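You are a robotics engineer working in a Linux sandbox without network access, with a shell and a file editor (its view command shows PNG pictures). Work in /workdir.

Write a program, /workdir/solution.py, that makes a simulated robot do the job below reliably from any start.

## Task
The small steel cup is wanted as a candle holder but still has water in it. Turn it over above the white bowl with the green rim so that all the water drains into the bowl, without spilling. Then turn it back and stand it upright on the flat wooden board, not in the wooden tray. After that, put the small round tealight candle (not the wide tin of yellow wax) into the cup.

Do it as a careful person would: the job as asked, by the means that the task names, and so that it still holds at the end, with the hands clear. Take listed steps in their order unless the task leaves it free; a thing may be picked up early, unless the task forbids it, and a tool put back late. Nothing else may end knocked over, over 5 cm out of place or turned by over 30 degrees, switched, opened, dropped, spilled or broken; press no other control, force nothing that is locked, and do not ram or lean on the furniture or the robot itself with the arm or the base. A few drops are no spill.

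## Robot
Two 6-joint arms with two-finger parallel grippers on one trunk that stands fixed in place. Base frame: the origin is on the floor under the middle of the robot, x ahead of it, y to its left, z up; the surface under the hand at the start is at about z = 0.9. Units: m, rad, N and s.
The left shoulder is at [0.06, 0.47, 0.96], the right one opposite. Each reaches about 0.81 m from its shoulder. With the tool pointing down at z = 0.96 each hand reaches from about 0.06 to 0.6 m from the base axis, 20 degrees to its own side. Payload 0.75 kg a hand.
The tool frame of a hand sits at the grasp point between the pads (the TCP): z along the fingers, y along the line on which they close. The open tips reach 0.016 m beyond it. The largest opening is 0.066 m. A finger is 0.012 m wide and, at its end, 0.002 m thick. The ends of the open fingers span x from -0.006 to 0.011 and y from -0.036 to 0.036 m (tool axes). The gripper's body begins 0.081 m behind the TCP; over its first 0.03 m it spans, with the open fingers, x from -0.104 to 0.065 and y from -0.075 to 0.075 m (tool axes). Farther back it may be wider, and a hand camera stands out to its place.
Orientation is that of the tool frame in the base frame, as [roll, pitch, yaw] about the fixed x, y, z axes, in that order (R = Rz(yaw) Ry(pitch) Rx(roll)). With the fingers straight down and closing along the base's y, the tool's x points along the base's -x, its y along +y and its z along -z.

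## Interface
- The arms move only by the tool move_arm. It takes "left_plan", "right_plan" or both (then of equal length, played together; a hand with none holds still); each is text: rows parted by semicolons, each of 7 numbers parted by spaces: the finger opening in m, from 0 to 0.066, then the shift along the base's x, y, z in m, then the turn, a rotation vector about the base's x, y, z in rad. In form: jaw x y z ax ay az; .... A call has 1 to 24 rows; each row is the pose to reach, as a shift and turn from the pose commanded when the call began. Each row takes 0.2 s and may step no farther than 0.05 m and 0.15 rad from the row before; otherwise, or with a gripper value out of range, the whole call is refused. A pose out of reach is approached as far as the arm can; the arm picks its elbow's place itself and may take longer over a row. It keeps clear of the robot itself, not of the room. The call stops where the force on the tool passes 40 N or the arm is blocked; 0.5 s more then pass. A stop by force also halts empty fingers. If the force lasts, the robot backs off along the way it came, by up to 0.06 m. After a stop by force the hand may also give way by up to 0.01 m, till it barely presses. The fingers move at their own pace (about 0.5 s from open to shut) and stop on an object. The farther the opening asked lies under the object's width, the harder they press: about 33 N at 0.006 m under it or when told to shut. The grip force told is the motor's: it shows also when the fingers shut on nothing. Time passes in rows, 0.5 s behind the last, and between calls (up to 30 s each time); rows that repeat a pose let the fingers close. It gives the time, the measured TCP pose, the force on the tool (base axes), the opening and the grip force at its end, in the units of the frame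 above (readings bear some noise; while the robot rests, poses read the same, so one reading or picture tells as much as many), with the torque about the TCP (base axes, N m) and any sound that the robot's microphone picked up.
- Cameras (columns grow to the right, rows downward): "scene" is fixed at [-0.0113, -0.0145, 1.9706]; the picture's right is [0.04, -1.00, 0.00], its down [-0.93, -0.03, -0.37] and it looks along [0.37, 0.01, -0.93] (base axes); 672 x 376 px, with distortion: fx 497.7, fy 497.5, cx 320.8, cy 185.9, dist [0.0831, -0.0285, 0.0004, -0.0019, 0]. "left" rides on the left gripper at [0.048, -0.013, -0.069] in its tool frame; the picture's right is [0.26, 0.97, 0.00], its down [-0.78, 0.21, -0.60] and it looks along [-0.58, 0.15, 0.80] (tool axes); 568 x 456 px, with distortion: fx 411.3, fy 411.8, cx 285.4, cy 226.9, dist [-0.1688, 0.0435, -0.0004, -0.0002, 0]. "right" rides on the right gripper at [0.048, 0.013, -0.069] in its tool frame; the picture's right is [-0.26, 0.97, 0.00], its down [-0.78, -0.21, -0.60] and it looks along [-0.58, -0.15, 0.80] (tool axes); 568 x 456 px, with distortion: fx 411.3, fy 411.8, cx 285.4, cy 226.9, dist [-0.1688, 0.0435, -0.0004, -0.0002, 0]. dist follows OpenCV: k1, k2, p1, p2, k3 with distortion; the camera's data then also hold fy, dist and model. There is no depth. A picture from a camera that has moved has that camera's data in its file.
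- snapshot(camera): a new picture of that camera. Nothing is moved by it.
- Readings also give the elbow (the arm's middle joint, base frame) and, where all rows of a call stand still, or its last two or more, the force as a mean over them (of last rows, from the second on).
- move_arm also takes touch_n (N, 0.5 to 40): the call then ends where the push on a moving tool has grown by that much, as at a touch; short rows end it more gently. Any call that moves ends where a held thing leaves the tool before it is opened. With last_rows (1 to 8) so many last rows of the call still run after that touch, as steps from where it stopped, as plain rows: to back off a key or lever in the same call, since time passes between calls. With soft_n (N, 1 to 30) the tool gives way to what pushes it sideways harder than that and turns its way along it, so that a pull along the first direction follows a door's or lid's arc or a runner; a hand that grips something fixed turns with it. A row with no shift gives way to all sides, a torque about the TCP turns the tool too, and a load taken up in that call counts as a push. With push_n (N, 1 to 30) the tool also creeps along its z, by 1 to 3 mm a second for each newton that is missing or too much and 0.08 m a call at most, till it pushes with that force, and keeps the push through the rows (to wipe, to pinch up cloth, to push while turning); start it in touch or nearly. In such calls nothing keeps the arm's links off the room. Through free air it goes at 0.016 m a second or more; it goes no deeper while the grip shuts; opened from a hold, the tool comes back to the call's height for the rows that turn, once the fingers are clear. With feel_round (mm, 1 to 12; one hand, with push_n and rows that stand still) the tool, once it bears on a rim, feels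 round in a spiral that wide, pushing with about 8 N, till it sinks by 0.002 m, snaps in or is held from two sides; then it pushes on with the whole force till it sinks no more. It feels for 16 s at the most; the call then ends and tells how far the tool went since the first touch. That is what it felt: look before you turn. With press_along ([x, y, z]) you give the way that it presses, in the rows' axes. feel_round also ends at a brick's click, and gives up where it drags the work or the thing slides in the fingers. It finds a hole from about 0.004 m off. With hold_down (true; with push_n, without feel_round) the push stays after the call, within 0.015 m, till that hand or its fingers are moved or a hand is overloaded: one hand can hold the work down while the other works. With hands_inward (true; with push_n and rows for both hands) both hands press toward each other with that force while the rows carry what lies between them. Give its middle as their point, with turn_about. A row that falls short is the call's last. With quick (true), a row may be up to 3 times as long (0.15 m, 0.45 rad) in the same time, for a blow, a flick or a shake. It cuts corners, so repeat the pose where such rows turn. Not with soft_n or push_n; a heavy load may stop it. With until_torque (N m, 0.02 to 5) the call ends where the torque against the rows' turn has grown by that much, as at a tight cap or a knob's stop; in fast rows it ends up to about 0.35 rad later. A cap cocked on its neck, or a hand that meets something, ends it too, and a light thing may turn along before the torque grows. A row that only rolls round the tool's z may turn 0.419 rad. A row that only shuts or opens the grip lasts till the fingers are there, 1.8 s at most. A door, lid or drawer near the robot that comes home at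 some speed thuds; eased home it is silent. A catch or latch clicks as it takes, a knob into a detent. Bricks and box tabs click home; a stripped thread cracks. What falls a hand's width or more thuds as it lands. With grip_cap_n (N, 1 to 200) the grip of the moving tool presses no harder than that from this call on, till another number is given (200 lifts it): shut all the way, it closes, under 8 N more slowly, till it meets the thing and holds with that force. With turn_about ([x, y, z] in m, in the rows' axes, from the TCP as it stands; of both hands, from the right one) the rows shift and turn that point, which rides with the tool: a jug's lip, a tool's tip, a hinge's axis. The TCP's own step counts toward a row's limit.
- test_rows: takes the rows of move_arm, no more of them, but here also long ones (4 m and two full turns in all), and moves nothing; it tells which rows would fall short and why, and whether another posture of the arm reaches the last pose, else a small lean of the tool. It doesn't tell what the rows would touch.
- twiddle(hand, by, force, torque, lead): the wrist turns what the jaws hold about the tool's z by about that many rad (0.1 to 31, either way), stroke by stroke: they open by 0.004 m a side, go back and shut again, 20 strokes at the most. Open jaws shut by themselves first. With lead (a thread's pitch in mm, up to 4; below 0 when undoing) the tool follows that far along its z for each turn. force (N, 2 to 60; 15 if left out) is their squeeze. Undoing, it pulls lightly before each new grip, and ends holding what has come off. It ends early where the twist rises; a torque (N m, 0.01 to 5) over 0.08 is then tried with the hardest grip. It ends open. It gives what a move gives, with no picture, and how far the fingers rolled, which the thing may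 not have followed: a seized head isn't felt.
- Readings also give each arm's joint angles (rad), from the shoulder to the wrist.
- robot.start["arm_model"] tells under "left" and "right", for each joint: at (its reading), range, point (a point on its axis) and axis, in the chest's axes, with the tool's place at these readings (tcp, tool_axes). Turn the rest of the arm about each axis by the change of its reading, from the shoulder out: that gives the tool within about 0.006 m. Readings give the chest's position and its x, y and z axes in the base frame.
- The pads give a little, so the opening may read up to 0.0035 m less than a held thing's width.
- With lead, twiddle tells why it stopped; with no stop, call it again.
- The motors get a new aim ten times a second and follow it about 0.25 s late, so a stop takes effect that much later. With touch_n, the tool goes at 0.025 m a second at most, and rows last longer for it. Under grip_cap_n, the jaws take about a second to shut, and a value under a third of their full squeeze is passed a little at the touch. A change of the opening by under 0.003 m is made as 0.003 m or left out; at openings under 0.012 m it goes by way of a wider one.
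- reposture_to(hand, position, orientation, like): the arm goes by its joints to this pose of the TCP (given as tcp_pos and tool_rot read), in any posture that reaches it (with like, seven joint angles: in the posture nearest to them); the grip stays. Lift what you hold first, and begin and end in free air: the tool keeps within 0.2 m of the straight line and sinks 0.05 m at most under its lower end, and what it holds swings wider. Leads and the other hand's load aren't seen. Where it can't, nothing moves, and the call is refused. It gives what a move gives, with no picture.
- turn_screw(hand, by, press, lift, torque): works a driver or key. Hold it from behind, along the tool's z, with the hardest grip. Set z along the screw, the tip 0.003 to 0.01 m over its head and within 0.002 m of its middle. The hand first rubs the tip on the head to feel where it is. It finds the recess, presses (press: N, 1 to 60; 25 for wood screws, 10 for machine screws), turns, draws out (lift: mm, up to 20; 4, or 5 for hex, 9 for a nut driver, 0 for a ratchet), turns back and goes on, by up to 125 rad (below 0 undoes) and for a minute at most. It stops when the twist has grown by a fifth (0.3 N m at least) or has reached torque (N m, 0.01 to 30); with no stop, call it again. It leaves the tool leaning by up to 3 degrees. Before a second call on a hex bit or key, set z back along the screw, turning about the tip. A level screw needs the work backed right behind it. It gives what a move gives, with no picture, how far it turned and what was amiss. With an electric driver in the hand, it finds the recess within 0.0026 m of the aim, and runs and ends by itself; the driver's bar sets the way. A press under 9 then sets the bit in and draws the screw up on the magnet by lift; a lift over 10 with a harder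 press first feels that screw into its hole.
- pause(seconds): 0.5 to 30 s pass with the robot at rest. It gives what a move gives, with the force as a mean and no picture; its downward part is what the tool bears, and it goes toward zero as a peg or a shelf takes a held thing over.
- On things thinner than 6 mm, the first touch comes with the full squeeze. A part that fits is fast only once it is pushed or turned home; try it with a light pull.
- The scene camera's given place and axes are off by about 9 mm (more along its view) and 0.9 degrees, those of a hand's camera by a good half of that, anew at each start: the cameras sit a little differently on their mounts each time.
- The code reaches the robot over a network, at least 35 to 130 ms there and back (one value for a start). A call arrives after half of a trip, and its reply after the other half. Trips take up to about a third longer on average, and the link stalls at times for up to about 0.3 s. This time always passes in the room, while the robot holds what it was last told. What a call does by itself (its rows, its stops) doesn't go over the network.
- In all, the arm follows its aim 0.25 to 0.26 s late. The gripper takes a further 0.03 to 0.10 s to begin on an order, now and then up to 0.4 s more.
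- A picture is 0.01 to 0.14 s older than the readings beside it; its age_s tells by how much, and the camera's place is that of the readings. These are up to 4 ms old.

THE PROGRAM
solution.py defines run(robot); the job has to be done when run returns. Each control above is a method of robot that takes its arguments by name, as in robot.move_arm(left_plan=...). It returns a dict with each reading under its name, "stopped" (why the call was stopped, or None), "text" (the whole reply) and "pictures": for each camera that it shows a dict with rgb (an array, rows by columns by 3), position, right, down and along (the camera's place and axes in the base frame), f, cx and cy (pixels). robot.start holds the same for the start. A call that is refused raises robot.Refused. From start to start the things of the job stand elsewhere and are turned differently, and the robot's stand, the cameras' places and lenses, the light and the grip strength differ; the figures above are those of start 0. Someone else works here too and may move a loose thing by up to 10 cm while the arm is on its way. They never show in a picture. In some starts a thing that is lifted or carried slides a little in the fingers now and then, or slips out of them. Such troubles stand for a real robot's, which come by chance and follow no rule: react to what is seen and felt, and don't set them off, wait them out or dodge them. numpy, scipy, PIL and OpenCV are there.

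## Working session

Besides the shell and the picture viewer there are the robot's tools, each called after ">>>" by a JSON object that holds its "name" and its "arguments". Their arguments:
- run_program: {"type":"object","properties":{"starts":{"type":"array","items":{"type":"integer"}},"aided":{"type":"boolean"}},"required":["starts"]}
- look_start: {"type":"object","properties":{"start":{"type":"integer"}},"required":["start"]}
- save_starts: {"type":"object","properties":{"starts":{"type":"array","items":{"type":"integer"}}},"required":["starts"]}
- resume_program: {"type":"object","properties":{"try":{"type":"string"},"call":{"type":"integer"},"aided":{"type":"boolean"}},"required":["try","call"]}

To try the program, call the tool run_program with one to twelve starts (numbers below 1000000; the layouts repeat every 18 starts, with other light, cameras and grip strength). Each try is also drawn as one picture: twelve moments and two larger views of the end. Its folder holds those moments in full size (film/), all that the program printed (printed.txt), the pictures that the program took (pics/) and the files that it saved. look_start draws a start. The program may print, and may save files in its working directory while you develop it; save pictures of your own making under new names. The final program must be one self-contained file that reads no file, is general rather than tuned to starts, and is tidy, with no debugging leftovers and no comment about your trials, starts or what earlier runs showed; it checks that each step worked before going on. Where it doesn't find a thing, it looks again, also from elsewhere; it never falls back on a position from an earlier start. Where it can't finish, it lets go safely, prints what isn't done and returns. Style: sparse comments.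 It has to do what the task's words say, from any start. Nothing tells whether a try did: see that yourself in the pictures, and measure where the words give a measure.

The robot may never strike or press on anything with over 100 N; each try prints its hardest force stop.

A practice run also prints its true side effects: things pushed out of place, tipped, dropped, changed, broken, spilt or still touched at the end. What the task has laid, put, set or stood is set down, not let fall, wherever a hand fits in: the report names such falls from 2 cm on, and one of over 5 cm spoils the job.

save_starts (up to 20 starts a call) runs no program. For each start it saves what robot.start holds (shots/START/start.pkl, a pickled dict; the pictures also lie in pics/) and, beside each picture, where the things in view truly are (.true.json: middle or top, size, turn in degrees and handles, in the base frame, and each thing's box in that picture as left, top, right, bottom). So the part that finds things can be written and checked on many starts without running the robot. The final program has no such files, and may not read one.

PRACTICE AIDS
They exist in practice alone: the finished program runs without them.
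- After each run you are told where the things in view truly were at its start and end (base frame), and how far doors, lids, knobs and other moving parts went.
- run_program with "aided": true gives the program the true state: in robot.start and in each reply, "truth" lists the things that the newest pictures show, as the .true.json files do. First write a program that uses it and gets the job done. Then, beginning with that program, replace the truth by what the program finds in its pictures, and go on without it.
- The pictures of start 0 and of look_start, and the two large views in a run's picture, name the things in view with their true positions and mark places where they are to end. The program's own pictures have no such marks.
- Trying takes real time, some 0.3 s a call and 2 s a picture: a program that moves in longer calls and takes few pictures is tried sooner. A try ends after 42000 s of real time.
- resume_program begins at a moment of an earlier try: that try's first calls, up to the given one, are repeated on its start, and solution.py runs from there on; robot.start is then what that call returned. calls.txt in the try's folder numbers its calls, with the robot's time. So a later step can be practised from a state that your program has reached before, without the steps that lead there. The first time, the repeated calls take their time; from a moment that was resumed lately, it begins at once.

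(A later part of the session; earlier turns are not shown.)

```bash
cd /workdir/dev && cat parts/i_job.py
```

```text
# ---------------------------------------------------------------- the job

PITCHES = {CUP: np.radians([45, 50, 55, 60, 68]), TEALIGHT: np.radians([90, 80, 72])}
GRIP_FORCE = {CUP: 200, TEALIGHT: 12}
WIDE = 0.055  # how far a hand may find a thing from where the scene camera showed it
AT_REST = {"lean": 0.04, "height": 0.006}  # how far a fallen thing may seem to shift between two looks
REGRIP_COST = 2.5
PATIENCE = 10


class Job:
    def __init__(self, robot):
        self.robot = robot
        self.arms = [Arm(robot, "left"), Arm(robot, "right")]
        self.room = Room()
        self.shift = np.zeros(3)  # from where the scene camera shows things to where the hands find them
        self.doubt = np.zeros(3)  # a further shift, large and so far seen only once
        self.first_view = self.board_view = None
        self.certain = set()  # things that a hand has seen from close by
        self.upset = {}  # the axes of fallen things; None for one that has yet to be looked at
        self.full, self.spilt = True, False
        self.todo = [self.prepare, self.empty_cup, self.stand_cup, self.insert_tealight, self.confirm]

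    def other(self, arm):
        return self.arms[arm is self.arms[0]]

    def holder(self, thing):
        return next((arm for arm in self.arms if arm.held and arm.held.thing is thing), None)

    def nearest(self, point):
        return min(self.arms, key=lambda arm: apart(arm.linkage.shoulder, point))

    def pace(self, arm):
        return GENTLE if arm.held and self.empty_cup in self.todo else BRISK

    # Looking

    def scene(self):
        view = View(self.robot.snapshot(camera="scene")["pictures"]["scene"], fixed=True)
        view.position = view.position + self.shift
        for arm in self.arms:
            arm.hide_from(view)
        return view

    def views(self):
        """The scene camera's view with the hands out of the way, then views from the free hands."""
        for arm in self.arms:
            arm.park(self.pace(arm))
        yield self.scene()
        for arm in self.arms:
            for heading in () if arm.held else (0.9, 0.45, 1.3, 0.0):
                axes = tool_axes(-arm.window * heading, np.pi / 2)
                arm.move((arm.linkage.shoulder + 0.3 * ahead_of(axes) + 0.2 * UP, axes))
                yield arm.view()
            arm.park(self.pace(arm))

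    def stray(self, thing):
        """How far from its last place a thing is looked for."""
        return 0.3 if thing in self.certain else np.inf

    def notice(self, view, thing, within):
        """Notes where the thing shows standing in the view, if `within` that distance of its last place."""
        room = self.room
        if thing is Board:
            if self.board_lies(view):
                return True
            board = find_board(view, 1 if view.fixed else 3) if within == np.inf else None
            if board:
                room.board, self.board_view = board, view if view.fixed else None
            return board is not None
        if view.fixed and thing in self.upset:
            return False
        tops = []
        for top in find_round(view, thing):
            raised = top + BOARD_HEIGHT * (view.position - top) / (view.position[2] - top[2])
            top = raised if room.board and board_margin(room.board, raised) > 0 else top
            if not any(room.inside(top, vessel) for vessel in (BOWL, CUP) if vessel.radius > thing.radius):
                if view.fixed or fit_round(view, thing, top, 0.01).support > 0.72:
                    tops.append(top)
        for reach in (min(within, 0.03), min(within, 0.13), within):
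            for top in tops:
                if reach == np.inf or thing in room.tops and apart(top, room.tops[thing]) < reach:
                    room.tops[thing] = top
                    self.upset.pop(thing, None)
                    return True
        return False

    def inspect(self, view, thing):
        """Has a hand look closely where the thing was, and wherever else the scene camera's view suggests."""
        if not view.fixed or thing not in self.room.tops or self.first_view is None:
            return False
        self.first_view.position, last = view.position, self.room.tops[thing]
        hints = sorted(find_round(view, thing) + find_arrivals(self.first_view, view, thing), key=lambda p: apart(p, last))
        hints.insert(sum(apart(hint, last) < 0.05 for hint in hints), last)
        places = []
        for hint in hints:
            if apart(hint, last) < self.stray(thing) and all(apart(hint, place) > 0.025 for place in places):
                places.append(self.room.floor(hint))
        return any(self.look_down(thing, place) for place in places[:6])

    def look_down(self, thing, place):
        way = cheapest(best_outlook(arm, self.room, thing, place + 0.05 * UP) for arm in self.arms if not arm.held)
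        if way.value is None:
            return False
        arm, axes = way.value
        self.other(arm).park(self.pace(self.other(arm)))
        arm.travel(place + 0.055 * UP + axes @ [0.02, 0, -0.085], axes)
        first = fit_loose(arm.view(), thing, place)
        if first is None or thing is TEALIGHT and self.room.inside(first.top, CUP):
            return False
        # A flat ring, like the edge of the water, can pass for the thing, but not from two sides.
        arm.move((arm.position - 0.06 * ahead_of(axes), axes))
        seen = arm.look(thing, first.top, 0.01, first.axis, **AT_REST)
        if seen is None or seen.support < 0.66 or np.linalg.norm(seen.top - first.top) > 0.008:
            return False
        self.settle(thing, seen)
        return True

    def settle(self, thing, seen):
        """Notes where and how a hand has seen a thing come to rest."""
        in_bowl = thing is not BOWL and self.room.inside(seen.top, BOWL)
        self.room.tops[thing], self.upset[thing] = seen.top, seen.axis
        if seen.axis[2] > np.cos(0.25) and not in_bowl:
            del self.upset[thing]
        elif thing is CUP and self.full:
            self.spilt = True

    def survey(self, *wanted):
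        """Makes sure where the things are that no hand holds, and that they stand."""
        view = self.scene()
        missing = [thing for thing in wanted if not self.holder(thing) and not self.notice(view, thing, 0.03)]
        for view in self.views() if missing else ():
            missing = [thing for thing in missing if not self.notice(view, thing, self.stray(thing))]
            missing = [thing for thing in missing if not self.inspect(view, thing)]
            if not missing:
                break
        if missing:
            self.upset = {thing: axis for thing, axis in self.upset.items() if thing not in missing}
            raise Trouble("can't find the " + " or the ".join(getattr(thing, "name", "board") for thing in missing))
        for thing in wanted:
            self.stand_up(thing)

    def missed(self, thing):
        self.upset[thing] = None
        return Trouble(f"the {thing.name} is not where it was")

    def register(self, thing, top):
        """Notes where a hand has seen the thing. Unless it may have been moved, all the rest is shifted along."""
        by = np.r_[(top - self.room.tops[thing])[:2], 0]
        if thing not in self.upset and (np.linalg.norm(by) < 0.028 or apart(by, self.doubt) < 0.018):
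            self.shift, self.doubt = self.shift + by, np.zeros(3)
            self.room.shift(by)
        else:
            self.doubt = by
        self.room.tops[thing] = np.r_[top[:2], self.room.tops[thing][2]]
        self.certain.add(thing)

    def board_lies(self, view):
        """Whether the board's grain and edges show where they did."""
        if not view.fixed or self.board_view is None:
            return False
        self.board_view.position = view.position
        return likeness(self.board_view, view, board_margin(self.room.board, MAP) > -0.01) > 0.4

    def cup_stands(self):
        self.survey(Board, CUP)
        return not self.holder(CUP) and board_margin(self.room.board, self.room.tops[CUP]) > CUP.radius

    def tealight_inside(self, arm):
        """Looks into the standing cup with a free hand."""
        rim, up = self.room.tops[CUP], UP
        way = best_outlook(arm, self.room, CUP, rim)
        if way.value is None:
            raise Trouble("the cup is out of reach")
        axes = way.value[1]
        for search, back in ((WIDE, [0.015, 0, -0.075]), (0.015, [-0.004, 0, -0.042])):
            arm.travel(rim + axes @ back, axes, speed=GENTLE)
            arm.grip(OPEN)
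            seen = arm.look(CUP, rim, search, up)
            if seen is None or seen.axis[2] < np.cos(0.25):
                raise self.missed(CUP)
            rim, up = seen.top, unit(up + seen.axis)
        self.room.tops[CUP] = rim
        return wax_shows(arm.view(), rim, up)

    # Taking and leaving

    def close_in(self, arm, thing, level):
        """Brings the open fingers before the thing, look by look; gives its top, its axis and the tool's axes."""
        top, rest, fallen = self.room.tops[thing], self.upset.get(thing, UP), thing in self.upset
        up, axes, leeway = rest, level, AT_REST if fallen else {}
        arm.travel(approach(thing, top, axes, up, fallen)[0], axes)
        for search in (WIDE, 0.02, 0.02, 0.02, 0.02):
            seen = arm.look(thing, top, search, up, **leeway)
            if seen is None:
                raise self.missed(thing)
            settled = search < WIDE and np.linalg.norm(seen.top - top) < 0.007
            top, up = seen.top, unit(up + seen.axis)
            axes = swing(rest, up) @ level
            near, before = approach(thing, top, axes, up, fallen)[1:3]
            if settled:
                arm.move((before, axes), speed=SLOW, within=0.003)
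                seen = arm.look(thing, top, 0.012, up, **leeway)
                if seen and np.linalg.norm(seen.top - top) < 0.012:
                    return seen.top, up, axes
            arm.move((near, axes), speed=GENTLE, within=0.004)
        raise Trouble(f"the {thing.name} can't be made out")

    def pick(self, arm, thing, stance, heading):
        arm.grip(OPEN)
        top, up, axes = self.close_in(arm, thing, turn(UP, heading) @ stance)
        self.register(thing, top)
        before, grasp = approach(thing, top, axes, up, thing in self.upset)[2:]
        arm.check_reach(grasp, axes)
        if abs((before - arm.position) @ axes[:, 1]) > (0.0015 if thing is CUP else 0.003):
            arm.move((before, axes), speed=SLOW, within=0.002)
        arm.move((grasp, axes), speed=SLOW, within=0.002)
        arm.grip(0, GRIP_FORCE[thing])
        if not 1.5 * thing.radius < arm.width < 2.2 * thing.radius:
            arm.grip(OPEN)
            raise Trouble(f"the fingers did not close on the {thing.name}")
        arm.held, arm.source = Held(thing, (top - arm.position) @ arm.axes, up @ arm.axes), (top, heading)
        del self.room.tops[thing]
        arm.move((arm.position + 0.025 * UP, axes), speed=SLOW)
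        arm.check_hold()
        if thing not in self.upset and not arm.held.secure():
            self.set_down(arm, top, heading)
            raise Trouble(f"the {thing.name} did not sit well in the fingers")

    def set_down(self, arm, top, heading):
        far = apart(top, arm.position + arm.axes @ arm.held.top) > 0.03
        above = np.r_[top[:2], CARRY + 0.015 if far else top[2] + 0.035]
        arm.travel(*arm.held.pose(above, heading), speed=self.pace(arm))
        arm.check_hold()
        if far:
            arm.check_reach(*arm.held.pose(top, heading))
        arm.move(arm.held.pose(top + 0.018 * UP, heading), speed=0.7 * GENTLE, within=0.004)
        if board_margin(self.room.board, top) > 0 and self.board_view and not self.board_lies(self.scene()):
            raise Trouble("the board has been moved")
        pitch = arm.held.pitch
        arm.check_hold()
        held = arm.held
        if abs(held.pitch - pitch) > 0.1:
            arm.move(held.pose(top + 0.018 * UP, heading), speed=0.7 * GENTLE, within=0.004)
        if not arm.lower(0.07):
            raise Trouble(f"nothing bears the {held.thing.name}")
        thing, axes, axis = held.thing, arm.axes, arm.axes @ held.axis
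        up = UP if held.stands else axis * [1, 1, 0]
        top = self.room.tops[thing] = arm.position + axes @ held.top + thing.height * (unit(up) - axis)
        arm.grip(OPEN)
        near, before = approach(thing, top, axes, up, not held.stands)[1:3]
        arm.move((before + 0.004 * UP, axes), (near + 0.01 * UP, axes), speed=0.7 * GENTLE)
        seen = arm.look(thing, top, 0.02, unit(up))
        if seen is None:
            raise self.missed(thing)
        self.settle(thing, seen)

    def put_aside(self, arm):
        handy = arm.linkage.shoulder + 0.38 * unit(arm.position - arm.linkage.shoulder)
        self.set_down(arm, *(free_spot(arm, self.room, arm.held, handy).value or arm.source))

    def stand_up(self, thing):
        """Stands a fallen thing on a free spot, with as many changes of grip as that takes."""
        for _ in range(4):
            for arm in self.arms:
                if arm.held and thing in self.upset:
                    self.put_aside(arm)
            if thing not in self.upset:
                return
            way = cheapest(best_rescue(arm, self.room, thing, self.upset[thing]) for arm in self.arms)
            if way.value is None:
                break
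            self.other(way.value[0]).park(BRISK)
            self.pick(*way.value)
        raise Trouble(f"the {thing.name} has fallen and can't be stood up")

    def bring(self, thing, use, later=lambda arm, held: 0):
        """Gets the thing into a hand for which the planner `use` finds a way, if need be by way of the table."""
        room = self.room
        for arm in self.arms:
            if arm.held and arm.held.thing is not thing:
                self.put_aside(arm)
        holds = [planned_hold(thing, pitch) for pitch in PITCHES[thing]]
        uses = {(arm, held): use(arm, room, held).cost for arm in self.arms for held in holds}
        uses = {grasp: cost + later(*grasp) if cost < np.inf else cost for grasp, cost in uses.items()}
        least = min(uses.values())
        if least == np.inf:
            raise Trouble(f"the place for the {thing.name} is out of reach")

        def retake(top):
            best = np.inf
            for (arm, held), cost in sorted(uses.items(), key=lambda item: item[1]):
                if cost < best:
                    best = min(best, cost + best_heading(arm, room, held, top).cost)
            return best - least

        def onward(arm, held, cost, start):
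            """The cost of going on with this hold, with the spot for a change of grip if that is better."""
            if cost < least + REGRIP_COST:
                return Choice(cost, None)
            spot = free_spot(arm, room, held, start, retake)
            return cheapest([Choice(cost, None), Choice(least + REGRIP_COST + spot.cost, spot.value)])

        for _ in range(3):
            if self.holder(thing) is None:
                best, top = NO_CHOICE, room.tops[thing]
                ways = {grasp: best_heading(grasp[0], room, grasp[1], top) for grasp in uses}
                for (arm, held), way in sorted(ways.items(), key=lambda item: item[1].cost + uses[item[0]]):
                    if way.cost + min(uses[arm, held], least + REGRIP_COST) < best.cost:
                        cost = way.cost + onward(arm, held, uses[arm, held], top).cost
                        best = cheapest([best, Choice(cost, (arm, thing, held.stance, way.value))])
                if best.value is None:
                    raise Trouble(f"no hand can get the {thing.name} to its place")
                self.other(best.value[0]).park(BRISK)
                self.pick(*best.value)
            arm = self.holder(thing)
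            direct = use(arm, room, arm.held)
            spot = onward(arm, arm.held, direct.cost - 1, arm.position).value
            if spot is None and direct.value is not None:
                return arm, direct.value
            self.set_down(arm, *(spot or arm.source))
            self.stand_up(thing)
        raise Trouble(f"no way for the {thing.name} was found")

    def board_spot(self, arm, room, held):
        return board_spot(arm, room, held, self.nearest(room.board.top))

    def pour(self, arm, poses):
        """Turns the cup over through the poses, lets it drain and turns it back."""
        arc = np.cumsum([0] + [np.linalg.norm(rotvec(b[1] @ a[1].T)) for a, b in zip(poses, poses[1:])])
        path = CubicSpline(arc, [arm.linkage.joints(*pose) for pose in poses])

        def sweep(end):
            steps = np.linspace(0, arc[-1], 100)
            start = steps[np.linalg.norm(path(steps) - arm.joints, axis=1).argmin()]
            arm.follow(path(np.linspace(start, end, int(abs(end - start) / 0.125) + 2)[1:]))

        arm.move(poses[0], speed=GENTLE)
        try:
            sweep(arc[np.searchsorted(POUR_TILTS, 2.05)])
            self.full = False
            sweep(arc[-1])
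            arm.read(self.robot.pause(seconds=1.5))
            arm.check_hold()
            if arm.empty() or (arm.axes @ arm.held.axis)[2] > np.cos(2.2):
                raise Trouble("the cup did not turn over")
            self.todo.remove(self.empty_cup)
        finally:
            sweep(0)
        self.robot.pause(seconds=1)

    def let_in(self, arm, rim, heading):
        """Lowers the tealight as far into the cup as the fingers can open there, and lets it go."""
        held = arm.held
        position, axes = held.pose(rim, heading)
        inside = position + (rim - position - axes @ GRIPS[TEALIGHT][0]) * UP - 0.001 * UP
        arm.move((inside + 0.009 * UP, axes), speed=SLOW, within=0.002)
        arm.move((inside, axes), speed=SLOW)
        if arm.position[2] > inside[2] + 0.006:
            raise Trouble("the tealight does not go in")
        self.room.tops[TEALIGHT] = rim - 0.028 * UP
        for rise in (0.004, 0.007, 0.007):
            arm.grip(arm.width + 0.005, GRIP_FORCE[TEALIGHT])
            # Closing again shows whether it has gone, and keeps the fingers from catching the cup.
            arm.grip(TEALIGHT.radius, GRIP_FORCE[TEALIGHT])
            if arm.width < 1.6 * TEALIGHT.radius:
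                return arm.move((inside + 0.03 * UP, axes), speed=SLOW)
            arm.held = held
            arm.move((inside + rise * UP, axes), speed=SLOW, within=0.002)
        raise Trouble("the fingers can't open in the cup")

    # The steps

    def prepare(self):
        """find the things"""
        for arm in self.arms:
            arm.park(BRISK)
            arm.calibrate()
        self.survey(Board, BOWL, CUP, TEALIGHT)
        self.first_view = self.scene()
        self.room.chart(self.first_view)

    def empty_cup(self):
        """empty the cup into the bowl"""
        room = self.room
        self.survey(BOWL, CUP)
        arm, way = self.bring(CUP, best_pour, lambda arm, held: min(self.board_spot(arm, room, held).cost, REGRIP_COST))
        arm.travel(*bowl_lookout(arm, room, pour_poses(arm, room, arm.held, *way)[0][1]), speed=GENTLE)
        for search in (WIDE, 0.02, 0.02, 0.02):
            arm.check_hold()
            seen = arm.look(BOWL, room.tops[BOWL], search)
            if seen is None:
                raise Trouble("the bowl is not where it was")
            bowl = arm.levelled(seen.top, seen.axis)
            settled = search < WIDE and apart(bowl, room.tops[BOWL]) < 0.012
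            self.register(BOWL, bowl)
            poses = pour_poses(arm, room, arm.held, *way)
            if poses is None or not arm.held.secure():
                raise Trouble("the cup can't be turned over as it is held")
            if settled and np.linalg.norm(rotvec(poses[0][1] @ arm.axes.T)) < 0.1:
                return self.pour(arm, poses)
            position, axes = poses[0]
            arm.move((position + 0.01 * UP - 0.035 * ahead_of(axes), axes), speed=GENTLE, within=0.006)
        raise Trouble("the bowl can't be made out")

    def stand_cup(self):
        """stand the cup on the board"""
        if self.holder(CUP):
            self.holder(CUP).check_hold()
        if self.cup_stands():
            return
        arm, spot = self.bring(CUP, self.board_spot)
        self.set_down(arm, *spot)
        arm.park(BRISK)
        if not self.cup_stands():
            raise Trouble("the cup is not well on the board")

    def insert_tealight(self):
        """put the tealight into the cup"""
        room = self.room
        if not self.cup_stands():
            self.todo.insert(0, self.stand_cup)
            raise Trouble("the cup has left its place on the board")
        if not self.holder(TEALIGHT) and apart(room.tops[TEALIGHT], room.tops[CUP]) < 0.06:
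            if self.tealight_inside(self.nearest(room.tops[CUP])):
                return
        self.survey(TEALIGHT)
        arm, heading = self.bring(TEALIGHT, best_insertion)
        rim, up, axes = room.tops[CUP], UP, turn(UP, heading) @ arm.held.stance
        arm.travel(rim - axes @ [0.02, 0.065 * arm.window, 0.085], axes)
        for search, height in ((WIDE, 0.04), (0.02, 0.028), (0.012, 0.028), (0.012, 0.028), (0.012, 0.028)):
            arm.check_hold()
            seen = arm.look(CUP, rim, search, up)
            if seen is None:
                raise Trouble("the cup is not where it was")
            up = unit(up + seen.axis)
            rim = room.tops[CUP] = arm.levelled(seen.top, up)
            if search < 0.02 and apart(rim, arm.position + arm.axes @ arm.held.top) < 0.004:
                break
            arm.move(arm.held.pose(rim + height * UP, heading), speed=GENTLE, within=0.002)
        else:
            raise Trouble("the tealight does not come over the cup")
        self.let_in(arm, rim, heading)
        if not self.tealight_inside(arm):
            raise Trouble("the tealight does not show in the cup")

    def confirm(self):
        """check the result"""
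        for arm in self.arms:
            arm.park(BRISK)
        if not self.cup_stands():
            self.todo.insert(0, self.stand_cup)
            raise Trouble("the cup has left its place on the board")

    # When something goes wrong

    def lose(self, arm):
        """Notes that the hand's load has fallen, and frees it should the fingers have caught its wall."""
        thing, place = arm.held.thing, arm.position + arm.axes @ arm.held.top
        arm.held = self.upset[thing] = None
        self.room.tops[thing] = self.room.floor(place) + thing.height * UP
        self.spilt |= thing is CUP and self.full
        if thing is CUP and apart(place, self.room.tops[BOWL]) < 0.1 and self.empty_cup not in self.todo:
            self.todo.insert(0, self.empty_cup)  # it may have taken in water again
        arm.grip(0.02)

    def recover(self):
        """Takes stock of the hands and withdraws those that hold nothing."""
        reply = self.robot.pause(seconds=0.8)
        for arm in self.arms:
            arm.read(reply)
            if arm.held and arm.empty():
                self.lose(arm)
            if arm.held is None:
                arm.park(BRISK)
                arm.grip(OPEN)

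    def give_up(self):
        for arm in self.arms:
            if arm.held:
                attempt(self.robot, lambda: self.put_aside(arm))
        attempt(self.robot, self.recover)
        print("Not done:", "; ".join(step.__doc__ for step in self.todo))


def attempt(robot, action):
    """Tells whether the action went through."""
    try:
        action()
        return True
    except (Trouble, robot.Refused) as trouble:
        print(trouble)
        return False


def run(robot):
    job = Job(robot)
    setbacks = 0
    while job.todo:
        step = job.todo[0]
        if attempt(robot, step):
            job.todo = [later for later in job.todo if later != step]
            continue
        setbacks += 1
        if setbacks > PATIENCE:
            return job.give_up()
        attempt(robot, job.recover)
    print("Perhaps not done: pouring without a spill, as the cup fell with water in it." if job.spilt else "The job is done.")
```

```bash
cd /workdir/dev && cat parts/h_plan.py
```

```text
# ---------------------------------------------------------------- planning

SLEWS = np.radians([0, 15, -15, 30, -30, 45, -45, 60, -60])
POUR_TILTS = np.radians(np.arange(0, 161, 10))

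Choice = namedtuple("Choice", "cost value")
NO_CHOICE = Choice(np.inf, None)


def cheapest(choices):
    return min(choices, key=lambda choice: choice.cost, default=NO_CHOICE)


def planned_hold(thing, pitch):
    stance = tool_axes(0, pitch)
    pad, depth = GRIPS[thing]
    return Held(thing, pad + depth * UP @ stance, UP @ stance)


def approach(thing, top, axes, up=UP, fallen=False):
    """TCP positions for a far look, a near look, just before the grasp and at the grasp."""
    if fallen:
        grasp = top - thing.height / 2 * up - axes @ [0.003, 0, 0.016 - 0.2 * thing.height]
        return tuple(grasp + axes @ back for back in ([0.02, 0, -0.1], [0.01, 0, -0.068], [0, 0, -0.042], [0, 0, 0]))
    pad, depth = GRIPS[thing]
    grasp = top - depth * up - axes @ pad
    if thing is CUP:
        return top + axes @ [0.015, 0, -0.08], top + axes @ [0.012, 0, -0.04], grasp - 0.024 * ahead_of(axes), grasp
    return top + axes @ [0.02, 0, -0.085], top + axes @ [0, 0, -0.045], grasp + 0.014 * up, grasp


def best_heading(arm, room, held, top):
    """The heading from which the hand best takes or leaves a thing at this top."""
    choices = []
    for slew in SLEWS:
        heading = arm.linkage.heading(top) + slew
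        position, axes = held.pose(top, heading)
        stops = approach(held.thing, top, axes)[1:3] + (position,)
        cost = max(arm.linkage.strain(stop, axes) for stop in stops) + 0.5 * slew ** 2
        if cost < cheapest(choices).cost:
            points = np.concatenate([arm.points(stop, axes, OPEN) for stop in stops[1:]])
            choices.append(Choice(cost + 4 * room.crowding(points, held.thing), heading))
    return cheapest(choices)


def pour_poses(arm, room, held, side, slew, drift):
    """Tool poses that tip the cup toward `side` of the fingers, low over the bowl, or None if out of reach.

    Tipping swings the tool round; all but the share `drift` of that is undone, to spare the wrist."""
    bowl = room.tops[BOWL]
    toward = turn(UP, side)[:, 0]
    lip = held.top + CUP.radius * toward @ held.stance
    poses = []
    for tilt in POUR_TILTS:
        tipped = turn(np.cross(UP, toward), tilt) @ held.stance
        heading = turn(UP, arm.linkage.heading(bowl) + slew - (1 - drift) * np.arctan2(tipped[1, 2], tipped[0, 2]))
        axes = heading @ tipped
        # Water may run back along the wall, so the cup's foot has to be over the bowl as well as its lip.
        lead = np.interp(tilt, np.radians([90, 135]), [0.018, -0.012])
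        position = bowl + lead * heading @ toward - axes @ lip
        position[2] += bowl[2] + 0.012 - (position + held.points() @ axes.T)[:, 2].min()
        position[2] += max(0.022 - room.headroom(arm.points(position, axes, 2 * CUP.radius), 0.02, CUP), 0)
        if arm.linkage.strain(position, axes) == np.inf:
            return None
        poses.append((position, axes))
    heights = np.array([position[2] for position, _ in poses])
    heights = np.maximum(heights, ndimage.gaussian_filter1d(heights, 1, mode="nearest"))
    return [(np.r_[position[:2], height], axes) for (position, axes), height in zip(poses, heights)]


def bowl_lookout(arm, room, axes):
    """The pose from which the hand's camera sees the bowl beside the cup."""
    return np.r_[room.tops[BOWL][:2], CARRY] - 0.075 * ahead_of(axes) - 0.083 * arm.window * axes[:, 1], axes


def best_pour(arm, room, held):
    if not held.secure():
        return NO_CHOICE
    choices = []
    for sense, side, slew, drift in product((1, -1), np.radians([45, 58, 70]), np.radians([0, 14, 28]), (0.2, 0.45, 0.7)):
        way = (-sense * side, sense * slew, drift)
        poses = pour_poses(arm, room, held, *way)
        if poses is None:
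            continue
        jump = np.abs(np.diff([arm.linkage.joints(*pose) for pose in poses], axis=0)).max()
        fall = np.mean([position[2] for position, _ in poses[5:10]]) - room.tops[BOWL][2] - 0.05
        poses.append(bowl_lookout(arm, room, poses[0][1]))
        cost = max(arm.linkage.strain(*pose) for pose in poses) + 4 * max(jump - 0.25, 0) + 30 * fall
        cost += 2 * (side - 0.9) ** 2 - 0.3 * drift
        if jump < 0.6 and cost < cheapest(choices).cost:
            points = np.concatenate([arm.points(*pose, 2 * CUP.radius) for pose in poses[::2] + poses[-1:]])
            choices.append(Choice(cost + 4 * room.crowding(points, CUP, BOWL), way))
    return cheapest(choices)


def distances(spots, point):
    return np.linalg.norm((spots - point)[:, :2], axis=1)


def best_spot(arm, room, held, spots, costs, spacing, later=lambda top: 0):
    """The top position and heading for setting the held thing down on one of the spots."""
    best, costs = NO_CHOICE, costs.copy()
    while costs.min() < best.cost:
        index = costs.argmin()
        top = spots[index] + held.thing.height * UP
        way = best_heading(arm, room, held, top)
        if costs[index] + way.cost < best.cost:
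            best = cheapest([best, Choice(costs[index] + way.cost + later(top), (top, way.value))])
        costs[distances(spots, top) < spacing] = np.inf
    return best


def board_spot(arm, room, held, filler):
    """A place well inside the board's edges that the arm `filler` reaches from above."""
    grid = np.array([[x, y, 0] for x in np.linspace(-0.07, 0.07, 11) for y in np.linspace(-0.028, 0.028, 5)])
    spots = room.board.top + grid @ turn(UP, room.board.yaw).T
    beyond = np.maximum(distances(spots, filler.linkage.shoulder) - 0.49, 0)
    return best_spot(arm, room, held, spots, 60 * beyond + 1.2 * ((grid[:, :2] / [0.07, 0.035]) ** 2).sum(1), 0.01)


def free_spot(arm, room, held, start, later=lambda top: 0):
    """A bare place on the table or the board for leaving the thing for a while, not far from `start`."""
    spots = np.array([[x, y, TABLE] for x in np.arange(0.2, 0.56, 0.012) for y in np.arange(-0.42, 0.43, 0.012)])
    margin = board_margin(room.board, spots)
    spots[margin > 0, 2] += BOARD_HEIGHT
    space = np.where(margin > 0, margin, np.minimum(room.lookup(room.bare, spots), -margin))
    for thing, top in room.tops.items():
        if thing is not held.thing:
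            space = np.minimum(space, distances(spots, top) - thing.radius)
    space -= held.thing.radius
    costs = 2 * distances(spots, start) + 3 * np.maximum(1 - space / 0.045, 0) ** 2
    return best_spot(arm, room, held, spots, np.where(space > 0.012, costs, np.inf), 0.028, later)


def best_insertion(arm, room, held):
    """The heading for bringing the tealight into the cup; a leaning hand gets in less deep."""
    way = best_heading(arm, room, held, room.tops[CUP] + 0.025 * UP)
    return Choice(way.cost + 2 * abs(held.pitch - np.pi / 2), way.value)


def best_outlook(arm, room, thing, top):
    """The tool's axes for looking down on a thing with this top."""
    choices = []
    for pitch, slew in product(np.radians([90, 80, 72, 60]), SLEWS):
        axes = tool_axes(arm.linkage.heading(top) + slew, pitch)
        position = top + axes @ [0, 0, -0.042]
        cost = arm.linkage.strain(position, axes) + 0.5 * slew ** 2 + 2 * (np.pi / 2 - pitch)
        if cost < cheapest(choices).cost:
            choices.append(Choice(cost + 4 * room.crowding(arm.points(position, axes, OPEN), thing), (arm, axes)))
    return cheapest(choices)


def best_rescue(arm, room, thing, axis):
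    """The tool's axes for taking a fallen thing so that it can be set down as nearly upright as may be."""
    top, bowl, choices = room.tops[thing], room.tops[BOWL], []
    slopes = np.linspace(-0.8, 0.8, 20)
    for x, y, side in product(slopes, slopes, (1, -1)):
        along = unit(np.array([x, y, -1]))
        closing = side * unit(np.cross(along, axis))
        axes = np.c_[np.cross(closing, along), closing, along]
        *_, before, grasp = approach(thing, top, axes, axis, fallen=True)
        held = Held(thing, (top - grasp) @ axes, axis @ axes)
        cost = max(arm.linkage.strain(stop, axes) for stop in (before, grasp, grasp + 0.025 * UP))
        cost += 3 * (1 - (held.stance @ held.axis)[2]) + 6 * closing[2] ** 2 + x * x + y * y
        if cost < cheapest(choices).cost:
            points = arm.points(grasp, axes, OPEN)
            beyond = distances(points, bowl) - (BOWL.radius - 0.004)
            wedged = np.min([beyond, 0.03 - beyond, bowl[2] - points[:, 2]], 0).max()
            if wedged < 0.008 and room.headroom(points, 0.003, thing, BOWL) > 0.002:
                cost += 300 * max(wedged, 0) + 4 * room.crowding(points, thing, BOWL)
                choices.append(Choice(cost, (arm, thing, axes, 0)))
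    return cheapest(choices)
```

```bash
cd /workdir/dev && cat parts/c_find.py parts/d_fit.py
```

```text
Board = namedtuple("Board", "top yaw")


def looks_like(thing, score, middle, border, around):
    """Judges an outline's score and the colours in its middle, at its border and around it."""
    brighter, _, yellower = middle - around
    if thing is CUP:
        wall = border - around
        return score > 0.4 and yellower < -0.12 and wall[0] < -0.3 and wall[1] > -0.27 and around[2] > 0.25
    if thing is BOWL:
        return score > 0.72 and brighter > 0 and yellower < -0.12
    return score > 0.68 and 0.03 < brighter < 0.75 and yellower < 0.06 and around[2] > 0.25


def find_round(view, thing):
    """Where the top of such a thing shows if it stands on the table, the likeliest place first."""
    height = TABLE + thing.height
    image, valid = view.plane(height)
    features = colour_features(image, 0.7)
    # The cup is darker than what lies around it, the other two are whiter.
    tone = -features[..., 0] if thing is CUP else features[..., 0] - features[..., 1:].sum(-1) * 0.5
    by_col, by_row = gradients(tone)
    inner = cv2.erode(valid.astype(np.uint8), np.ones((3, 3), np.uint8)).astype(np.float32)
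    radius = thing.radius / CELL
    scales = (0.95, 0.975, 1.0, 1.025, 1.05) if thing is BOWL else (0.92, 1.0, 1.08)
    total = np.zeros((len(scales),) + tone.shape, np.float32)
    seen = np.zeros_like(total)
    directions = ring(32)[:, :2]
    for dr, dc in directions:
        drop = np.maximum(-(by_row * dr + by_col * dc) - np.abs(by_row * dc - by_col * dr), 0)
        edge = drop / (drop + 0.03) * inner
        for k, scale in enumerate(scales):
            total[k] += shifted(edge, dr * radius * scale, dc * radius * scale)
            seen[k] += shifted(inner, dr * radius * scale, dc * radius * scale)
    score = (total / np.maximum(seen, 14 if thing is BOWL else 22)).max(0)
    score[MAP_X > (0.72 if thing is BOWL else 0.645)] = 0

    def colour(row, col, *shares):
        pixels = np.concatenate([[col, row] + directions * radius * share for share in shares])
        good = sample(inner, pixels) > 0.5
        return np.median(sample(features, pixels)[good], 0) if good.any() else np.full(3, np.nan)

    outside = (1.3, 1.5) if thing is BOWL else (1.4, 1.7, 2.0)
    return [map_point(*cell, height) for cell in peaks(score, int(radius), 12)
            if looks_like(thing, score[cell], colour(*cell, 0.2, 0.4, 0.6, 0.7), colour(*cell, 0.8),
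                          colour(*cell, *outside))]


def find_board(view, slack=1):
    """A plain rectangle of the board's size, or None. Its edges may be off by `slack` cells."""
    image, valid = view.plane(TABLE + BOARD_HEIGHT)
    features = colour_features(image, 0.7)
    by_col, by_row = gradients(features)
    inner = cv2.erode(valid.astype(np.uint8), np.ones((5, 5), np.uint8)).astype(np.float32)
    size = np.hypot(np.linalg.norm(by_col, axis=-1), np.linalg.norm(by_row, axis=-1))
    busy = np.clip(size / 0.04, 0, 1) ** 2 * inner
    half = (BOARD_SIZE / 2 / CELL).round().astype(int)
    side = int(np.hypot(*inner.shape)) // 2 * 2
    best, board = 0.28, None
    for yaw in np.radians(np.arange(0, 90, 2.0)):
        c, s = np.cos(yaw), np.sin(yaw)
        first, second = by_row * c + by_col * s, by_col * c - by_row * s
        layers = np.dstack([edge_strength(first, second, 0.02) * inner,
                            edge_strength(second, first, 0.02) * inner, busy, inner]).astype(np.float32)
        to_map = np.array([[c, s, 0], [-s, c, 0]])
        to_map[:, 2] = np.array(inner.shape[::-1]) / 2 - to_map[:, :2] @ [side / 2, side / 2]
        turned = cv2.warpAffine(layers, to_map, (side, side), flags=cv2.INTER_LINEAR | cv2.WARP_INVERSE_MAP)
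        across_rows, across_cols, clutter, known = cv2.split(turned)
        across_rows = cv2.dilate(across_rows, np.ones((2 * slack + 1, 1), np.uint8)) * known
        across_cols = cv2.dilate(across_cols, np.ones((1, 2 * slack + 1), np.uint8)) * known
        for (rows, cols), extra in ((half, 0), (half[::-1], np.pi / 2)):
            wide, tall = (2 * cols - 5, 1), (1, 2 * rows - 5)
            ends = (cv2.blur(across_rows, wide) + 0.02) / (cv2.blur(known, wide) + 0.1)
            flanks = (cv2.blur(across_cols, tall) + 0.02) / (cv2.blur(known, tall) + 0.1)
            sides = np.stack([np.roll(ends, rows, 0), np.roll(ends, -rows, 0),
                              np.roll(flanks, cols, 1), np.roll(flanks, -cols, 1)])
            face = (2 * cols - 9 - 2 * slack, 2 * rows - 9 - 2 * slack)
            shown = cv2.blur(known, face)
            score = 0.6 * sides.mean(0) + 0.4 * sides.min(0) - cv2.blur(clutter, face) / (shown + 1e-3)
            score[shown < 0.55] = -1
            row, col = np.unravel_index(score.argmax(), score.shape)
            x, y = to_map @ [col, row, 1]
            if score[row, col] > best and 0.2 < map_point(y, x, 0)[0] < 0.62:
                best, board = score[row, col], Board(map_point(y, x, TABLE + BOARD_HEIGHT), yaw + extra)
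    return board


def likeness(before, after, region):
    """From 0 to 1: how alike the fine detail of a region of the map is in two views from one place."""
    layers = []
    for view in (before, after):
        image, valid = view.plane(TABLE + BOARD_HEIGHT)
        region = region & (cv2.erode(valid.astype(np.uint8), disc(4)) > 0)
        layers.append(np.clip(colour_features(image, 0.8) - colour_features(image, 2.5), -0.04, 0.04))
    a, b = layers[0][region], layers[1][region]
    return np.sum(a * b) / np.sqrt(np.sum(a * a) * np.sum(b * b)) if region.sum() > 300 else 1.0


def find_arrivals(before, after, thing):
    """Where something of a thing's size has turned up between two views from one place."""
    height = TABLE + thing.height / 2
    gain, valid = 0, 1
    for view, sign in ((before, -1), (after, 1)):
        image, shown = view.plane(height)
        gain += sign * np.linalg.norm(colour_features(image, 0.8) - colour_features(image, 3.0), axis=-1)
        valid &= cv2.erode(shown.astype(np.uint8), disc(2))
    score = cv2.GaussianBlur(gain * valid, (0, 0), 0.6 * thing.radius / CELL)
    return [map_point(*cell, height) for cell in peaks(score - 0.008, 30, 12)]


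def find_clutter(view):
    """Masks on the map: the table, and what stands on it or may do so unseen."""
    image, valid = view.plane(TABLE + BOARD_HEIGHT)
    features = colour_features(image, 1.0)
    change = features - np.median(features[valid & (MAP_X > 0.25)[:, None]], 0)
    foreign = (change[..., 0] < -1.0) | (np.abs(change[..., 1]) > 0.35) | (change[..., 2] < -0.35)
    # The table's grain runs along y and shadows are soft, so sharp changes along y are outlines.
    detail = np.linalg.norm(gradients(features - colour_features(image, 4.0))[0], axis=-1)
    outlines = detail > 0.011 + 2.2 * np.median(detail[valid])

    labels, _ = ndimage.label(opened(valid & ~foreign, 4))
    largest = labels == np.bincount(labels[labels > 0], minlength=2).argmax()
    table = np.zeros(valid.shape, np.uint8)
    cv2.fillConvexPoly(table, cv2.convexHull(cv2.findNonZero(largest.astype(np.uint8))), 1)
    table = (cv2.erode(table, disc(4)) > 0) & valid
    things = opened(~opened(~((outlines | foreign) & table), 6), 1)
    return table, things | ((MAP_X > BACK)[:, None] & ~table)
def finger_outline(opening):
    """Points along both fingertips' outlines in the tool frame, with the edges' directions."""
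    steps = np.linspace(0, 1, 10)[None, :, None]
    points = (FINGER_EDGES[:, :1] * (1 - steps) + FINGER_EDGES[:, 1:] * steps).reshape(-1, 3) + [0, opening / 2, 0]
    along = np.repeat(FINGER_EDGES[:, 1] - FINGER_EDGES[:, 0], 10, 0)
    mirror = np.array([1, -1, 1])
    return np.r_[points * mirror, points], np.r_[along * mirror, -along]


def fit_mount(view, opening):
    """How far the camera sits from its given place, from the fingertips; the view is in tool axes."""
    bright = cv2.GaussianBlur(view.rgb.max(2).astype(np.float32), (0, 0), 0.8)
    points, along = finger_outline(opening)
    tangent = view.project(points + 0.01 * along) - view.project(points)
    normal = unit(np.c_[tangent[:, 1], -tangent[:, 0]])
    steps = np.arange(-0.017, 0.0171, 0.001)
    offsets = np.stack(np.meshgrid(steps, steps, steps[::2] * 1.2), -1).reshape(-1, 3) @ view.axes.T
    pixels = view.project(points[None] - offsets[:, None])
    tone = np.log(bright + 25)
    contrast = np.clip(sample(tone, pixels + 4 * normal) - sample(tone, pixels - 4 * normal), 0, 0.8)
    offset = offsets[contrast.mean(1).argmax()]
    for reach in (6, 3):
        across = np.arange(-reach, reach + 0.01, 0.25)
        pixels = view.project(points - offset)
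        profile = sample(bright, pixels[:, None] + across[None, :, None] * normal[:, None])
        weight = np.gradient(profile, axis=1).clip(0) ** 3 + 1e-9
        edge = pixels + ((weight * across).sum(1) / weight.sum(1))[:, None] * normal
        fit = least_squares(lambda o: ((view.project(points - o) - edge) * normal).sum(1), offset,
                            loss="cauchy", f_scale=0.7, x_scale=0.001)
        offset = fit.x
    return offset, float(np.mean(np.abs(fit.fun) < 1.2))


# `shown` is the share of an outline that is in sight, `support` the share of that which lies on edges.
Fit = namedtuple("Fit", "state support shown")
Sighting = namedtuple("Sighting", "top axis support shown")


def merit(fit):
    return fit.support * fit.shown ** 0.2


def outline_model(thing, eye, both=False):
    """Edge points and their directions about the middle of a thing's top, for an eye in the same frame.

    Of the two edges of the cup's rim it has the one that mostly shows better, or `both`."""
    around = ring(112 if thing is BOWL else 56)
    tangents = np.cross(UP, around)
    taper = (thing.radius - thing.foot) / thing.height
    facing = (eye - thing.radius * around) @ -UP * taper + ((eye - thing.radius * around) * around).sum(1)
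    walled = facing > 0
    radii = np.full(len(around), thing.radius)
    if thing is CUP:
        grazing = abs(eye[2]) < 0.75 * np.linalg.norm(eye)
        radii[walled | grazing] = CUP_MOUTH
    open_to_view = walled | (eye[2] > 0.12 * np.linalg.norm(eye))
    points, directions = [(around * radii[:, None])[open_to_view]], [tangents[open_to_view]]
    if both:
        points.append(around * (thing.radius + CUP_MOUTH - radii)[:, None])
        directions.append(tangents)
    if thing is not BOWL:
        open_to_view = walled | (eye[2] + thing.height < -0.12 * np.linalg.norm(eye))
        points.append(around[open_to_view] * thing.foot - UP * thing.height)
        directions.append(tangents[open_to_view])
    reach = np.hypot(*eye[:2])
    share = (thing.radius + taper * eye[2]) / max(reach, 1e-6)
    if thing is not BOWL and abs(share) < 0.7:
        depths = np.arange(0.004, thing.height - 0.002, 0.003)[:, None]
        for angle in np.arctan2(eye[1], eye[0]) + np.arccos(share) * np.array([-1, 1]):
            out = np.array([np.cos(angle), np.sin(angle), 0])
            points.append(out * (thing.radius - taper * depths) - UP * depths)
            directions.append(np.tile(-out * taper - UP, (len(depths), 1)))
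    return np.concatenate(points), np.concatenate(directions)


def spread(steps):
    return np.arange(-steps, steps + 1) / max(steps, 1)


class Outline:
    """A round thing's edges in a hand picture. A state is the middle of its top and two angles of lean.

    The guess of the top's middle may be off by about `height` along the axis, that of the axis by about `lean`."""

    def __init__(self, view, thing, guess, axis, lean, height):
        self.view, self.thing, self.guess, self.lean, self.height = view, thing, guess, lean, height
        level = unit(np.cross(axis, guess - view.position) + 1e-7 * view.axes[:, 0])
        self.upright = np.c_[level, np.cross(axis, level), axis]
        features = colour_features(view.rgb, 1.3)
        if thing is BOWL:
            features = features[..., :1] - 0.5 * features[..., 1:].sum(-1, keepdims=True)
        self.slopes = [slope.reshape(features.shape) for slope in gradients(features)]
        self.inner = cv2.erode(view.free, np.ones((7, 7), np.uint8), borderValue=0).astype(np.float32)

    def frame(self, state):
        return turn(self.upright[:, :2] @ state[3:], 1) @ self.upright

    def model(self, state, both=False):
        return outline_model(self.thing, (self.view.position - state[:3]) @ self.frame(state), both)

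    def drawn(self, state, model):
        """The model's pixels and normals; those of a rim point inward."""
        frame = self.frame(state)
        points = state[:3] + model[0] @ frame.T
        pixels = self.view.project(points)
        tangent = unit(self.view.project(points + 0.001 * model[1] @ frame.T) - pixels)
        return pixels, np.c_[tangent[:, 1], -tangent[:, 0]]

    def contrast(self, by_col, by_row, normal_col, normal_row):
        """How much more the colour changes across an edge than along it. The bowl must be whiter inside."""
        across = by_col * normal_col + by_row * normal_row
        across = across[..., 0] if self.thing is BOWL else np.linalg.norm(across, axis=-1)
        return (across - np.linalg.norm(by_row * normal_col - by_col * normal_row, axis=-1)).clip(0)

    def candidates(self, search):
        """Slides outlines of many sizes and leans over the picture; gives the best few that differ."""
        view = self.view
        sight, distance = unit(self.guess - view.position), np.linalg.norm(self.guess - view.position)
        radius = self.thing.radius / distance * view.focal[0]
        step = int(np.clip(radius / 24, 3, 7))
        reach = int(search / distance * view.focal[0] / step) + 1
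        border = reach + 150
        layers = []
        for angle in np.arange(24 if self.thing is BOWL else 12) * np.pi / 12:
            size = self.contrast(*self.slopes, np.float32(np.cos(angle)), np.float32(np.sin(angle)))
            edge = np.where(self.inner > 0, size / (size + (0.04 if self.thing is BOWL else 0.012)), 0.3)
            edge = cv2.blur(cv2.dilate(edge.astype(np.float32), np.ones((step, step), np.uint8)), (step, step))
            layers.append(np.pad(edge[::step, ::step], border, constant_values=0.3))
        slant = 1 - (sight @ self.upright[:, 2]) ** 2
        sizes = min((self.height + search * slant) / distance, 0.24)
        scales = 1 + sizes * spread(int(sizes / 0.03) + 1)
        leans = 1.3 * self.lean * spread(round(self.lean * max(slant, 0.5 * (self.thing is CUP)) * radius / step / 1.1))
        trials = []
        for scale, tilt, roll in product(scales, leans, leans):
            state = np.r_[view.position + sight * distance * scale, tilt, roll]
            pixels, normals = self.drawn(state, self.model(state))
            kinds = np.round(np.arctan2(normals[:, 1], normals[:, 0]) / (np.pi / 12)).astype(int) % len(layers)
            cells = np.round(pixels / step).astype(int) + border - reach
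            cells = np.clip(cells, 0, np.array(layers[0].shape[::-1]) - 2 * reach - 1)
            score = sum(layers[k][r:r + 2 * reach + 1, c:c + 2 * reach + 1] for k, (c, r) in zip(kinds, cells))
            row, col = np.unravel_index(score.argmax(), score.shape)
            moved = view.ray(view.project(state[:3]) + step * np.array([col - reach, row - reach]))
            state[:3] = view.position + moved * distance * scale
            trials.append((score[row, col] / len(kinds), state))
        chosen = []
        for _, state in sorted(trials, key=lambda trial: -trial[0]):
            if all(np.linalg.norm(state[:3] - other[:3]) > 0.08 * distance * len(chosen) / 5 for other in chosen):
                chosen.append(state)
        return chosen[:5]

    def refine(self, state, spans, both=False):
        """Draws the outline to the edges within each span of pixels in turn."""
        eye = self.view.position
        for span in spans:
            model = self.model(state, both)
            across = np.arange(-span, span + 0.01, 0.5)
            pixels, normals = self.drawn(state, model)
            probes = pixels[:, None] + across[None, :, None] * normals[:, None]
            slopes = [sample(slope, probes).reshape(*probes.shape[:2], -1) for slope in self.slopes]
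            size = self.contrast(*slopes, *normals.T[..., None, None])
            size = size * sample(self.inner, probes) * np.exp(-0.5 * (across / span) ** 2)
            weight = size ** 4 + 1e-20
            edge = pixels + ((weight * across).sum(1) / weight.sum(1))[:, None] * normals
            trust = size.max(1) / (size.max(1) + 0.008)

            def misfit(trial):
                off = ((self.drawn(trial, model)[0] - edge) * normals).sum(1) * trust
                rise = (trial[:3] - eye) @ self.frame(trial)[:, 2] - (self.guess - eye) @ self.upright[:, 2]
                return np.r_[off / (1 + off ** 2) ** 0.25, 2.5 * trial[3:] / self.lean, 5 * rise / self.height]
            state = least_squares(misfit, state, x_scale=[0.001] * 3 + [0.02] * 2, max_nfev=6).x
        pixels = self.drawn(state, model)[0]
        shown = sample(self.inner, pixels) > 0.5
        near = np.abs(((pixels - edge) * normals).sum(1)) < spans[-1] / 1.5
        return Fit(state, float(np.sum(trust * near * shown) / max(shown.sum(), 20)), float(shown.mean()))


def fit_round(view, thing, guess, search, axis=UP, lean=0.08, height=0.015):
    """Fits a round thing to a hand picture; its top may be up to `search` beside the guess."""
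    outline = Outline(view, thing, guess, axis, lean, height)
    fits = [outline.refine(state, (12, 9, 7, 5, 3)) for state in outline.candidates(search)]
    best = max(fits, key=merit)
    sight = best.state[:3] - view.position
    if thing is CUP and abs(unit(sight) @ axis) < 0.5 and 0.55 < best.support < 0.8:
        # From the side, a gleam along the wall or the edge of a shadow can draw the outline off.
        aside = np.r_[outline.upright[:, 0], 0, 0]
        best = max([best] + [outline.refine(best.state + by * aside, (7, 5, 3)) for by in 0.008 * spread(2)], key=merit)
    state = best.state
    if thing is CUP and -unit(sight) @ axis > 0.7:
        # From above, taking one edge of the rim for the other would put the cup a twentieth off in distance.
        fits = [outline.refine(state + share * np.r_[sight, 0, 0], (3, 2, 1.5), True) for share in 0.05 * spread(3)]
        state = max(fits, key=merit).state
    return Sighting(state[:3], outline.frame(state)[:, 2], best.support, best.shown)


def credible(seen, guess):
    expected = apart(seen.top, guess) < 0.006 and abs(seen.top[2] - guess[2]) < 0.01
    return seen.support > (0.56 if expected else 0.69) and seen.shown > 0.14 and abs(seen.top[2] - guess[2]) < 0.03


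def fit_loose(view, thing, place):
    """A sighting of a thing that stands, lies or stands on its head near a place on a surface, or None."""
    sightings = []
    lying = unit(ring(16) + (thing.radius - thing.foot) / thing.height * UP)
    for axis in [UP] if thing is BOWL else [UP, -UP, *lying]:
        rise, lean = (thing.height / 2, 0.08) if abs(axis[2]) == 1 else (thing.radius, 0.15)
        guess = place + rise * UP + thing.height / 2 * axis
        seen = fit_round(view, thing, guess, 0.03, axis, lean=lean, height=0.012)
        lowest = round_points(thing, seen.top, seen.axis)[:, 2].min()
        if seen.support > 0.7 and seen.shown > 0.5 and abs(lowest - place[2]) < 0.016:
            sightings.append(seen)
            if axis is UP and seen.support > 0.82:
                break
    return max(sightings, key=merit, default=None)


def wax_shows(view, rim, up):
    """Whether the tealight lies in the cup: the wall mirrors its wax, but is dark around the cup's bare floor."""
    guess = rim - 0.028 * up
    seen = fit_round(view, TEALIGHT, guess, 0.006, up, lean=0.05, height=0.006)
    around = ring(24) @ swing(UP, up).T
    beyond = around[around @ (rim - view.position) > 0]
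    face = np.concatenate([radius * around for radius in (0.005, 0.009, 0.013)])
    wall = np.concatenate([0.026 * beyond + rise * up for rise in (0.002, 0.006, 0.01)])
    tone = colour_features(view.rgb, 1.5)[..., 0]
    face, wall = (np.median(sample(tone, view.project(seen.top + part))) for part in (face, wall))
    return credible(seen, guess) and wall - face > -0.5
```

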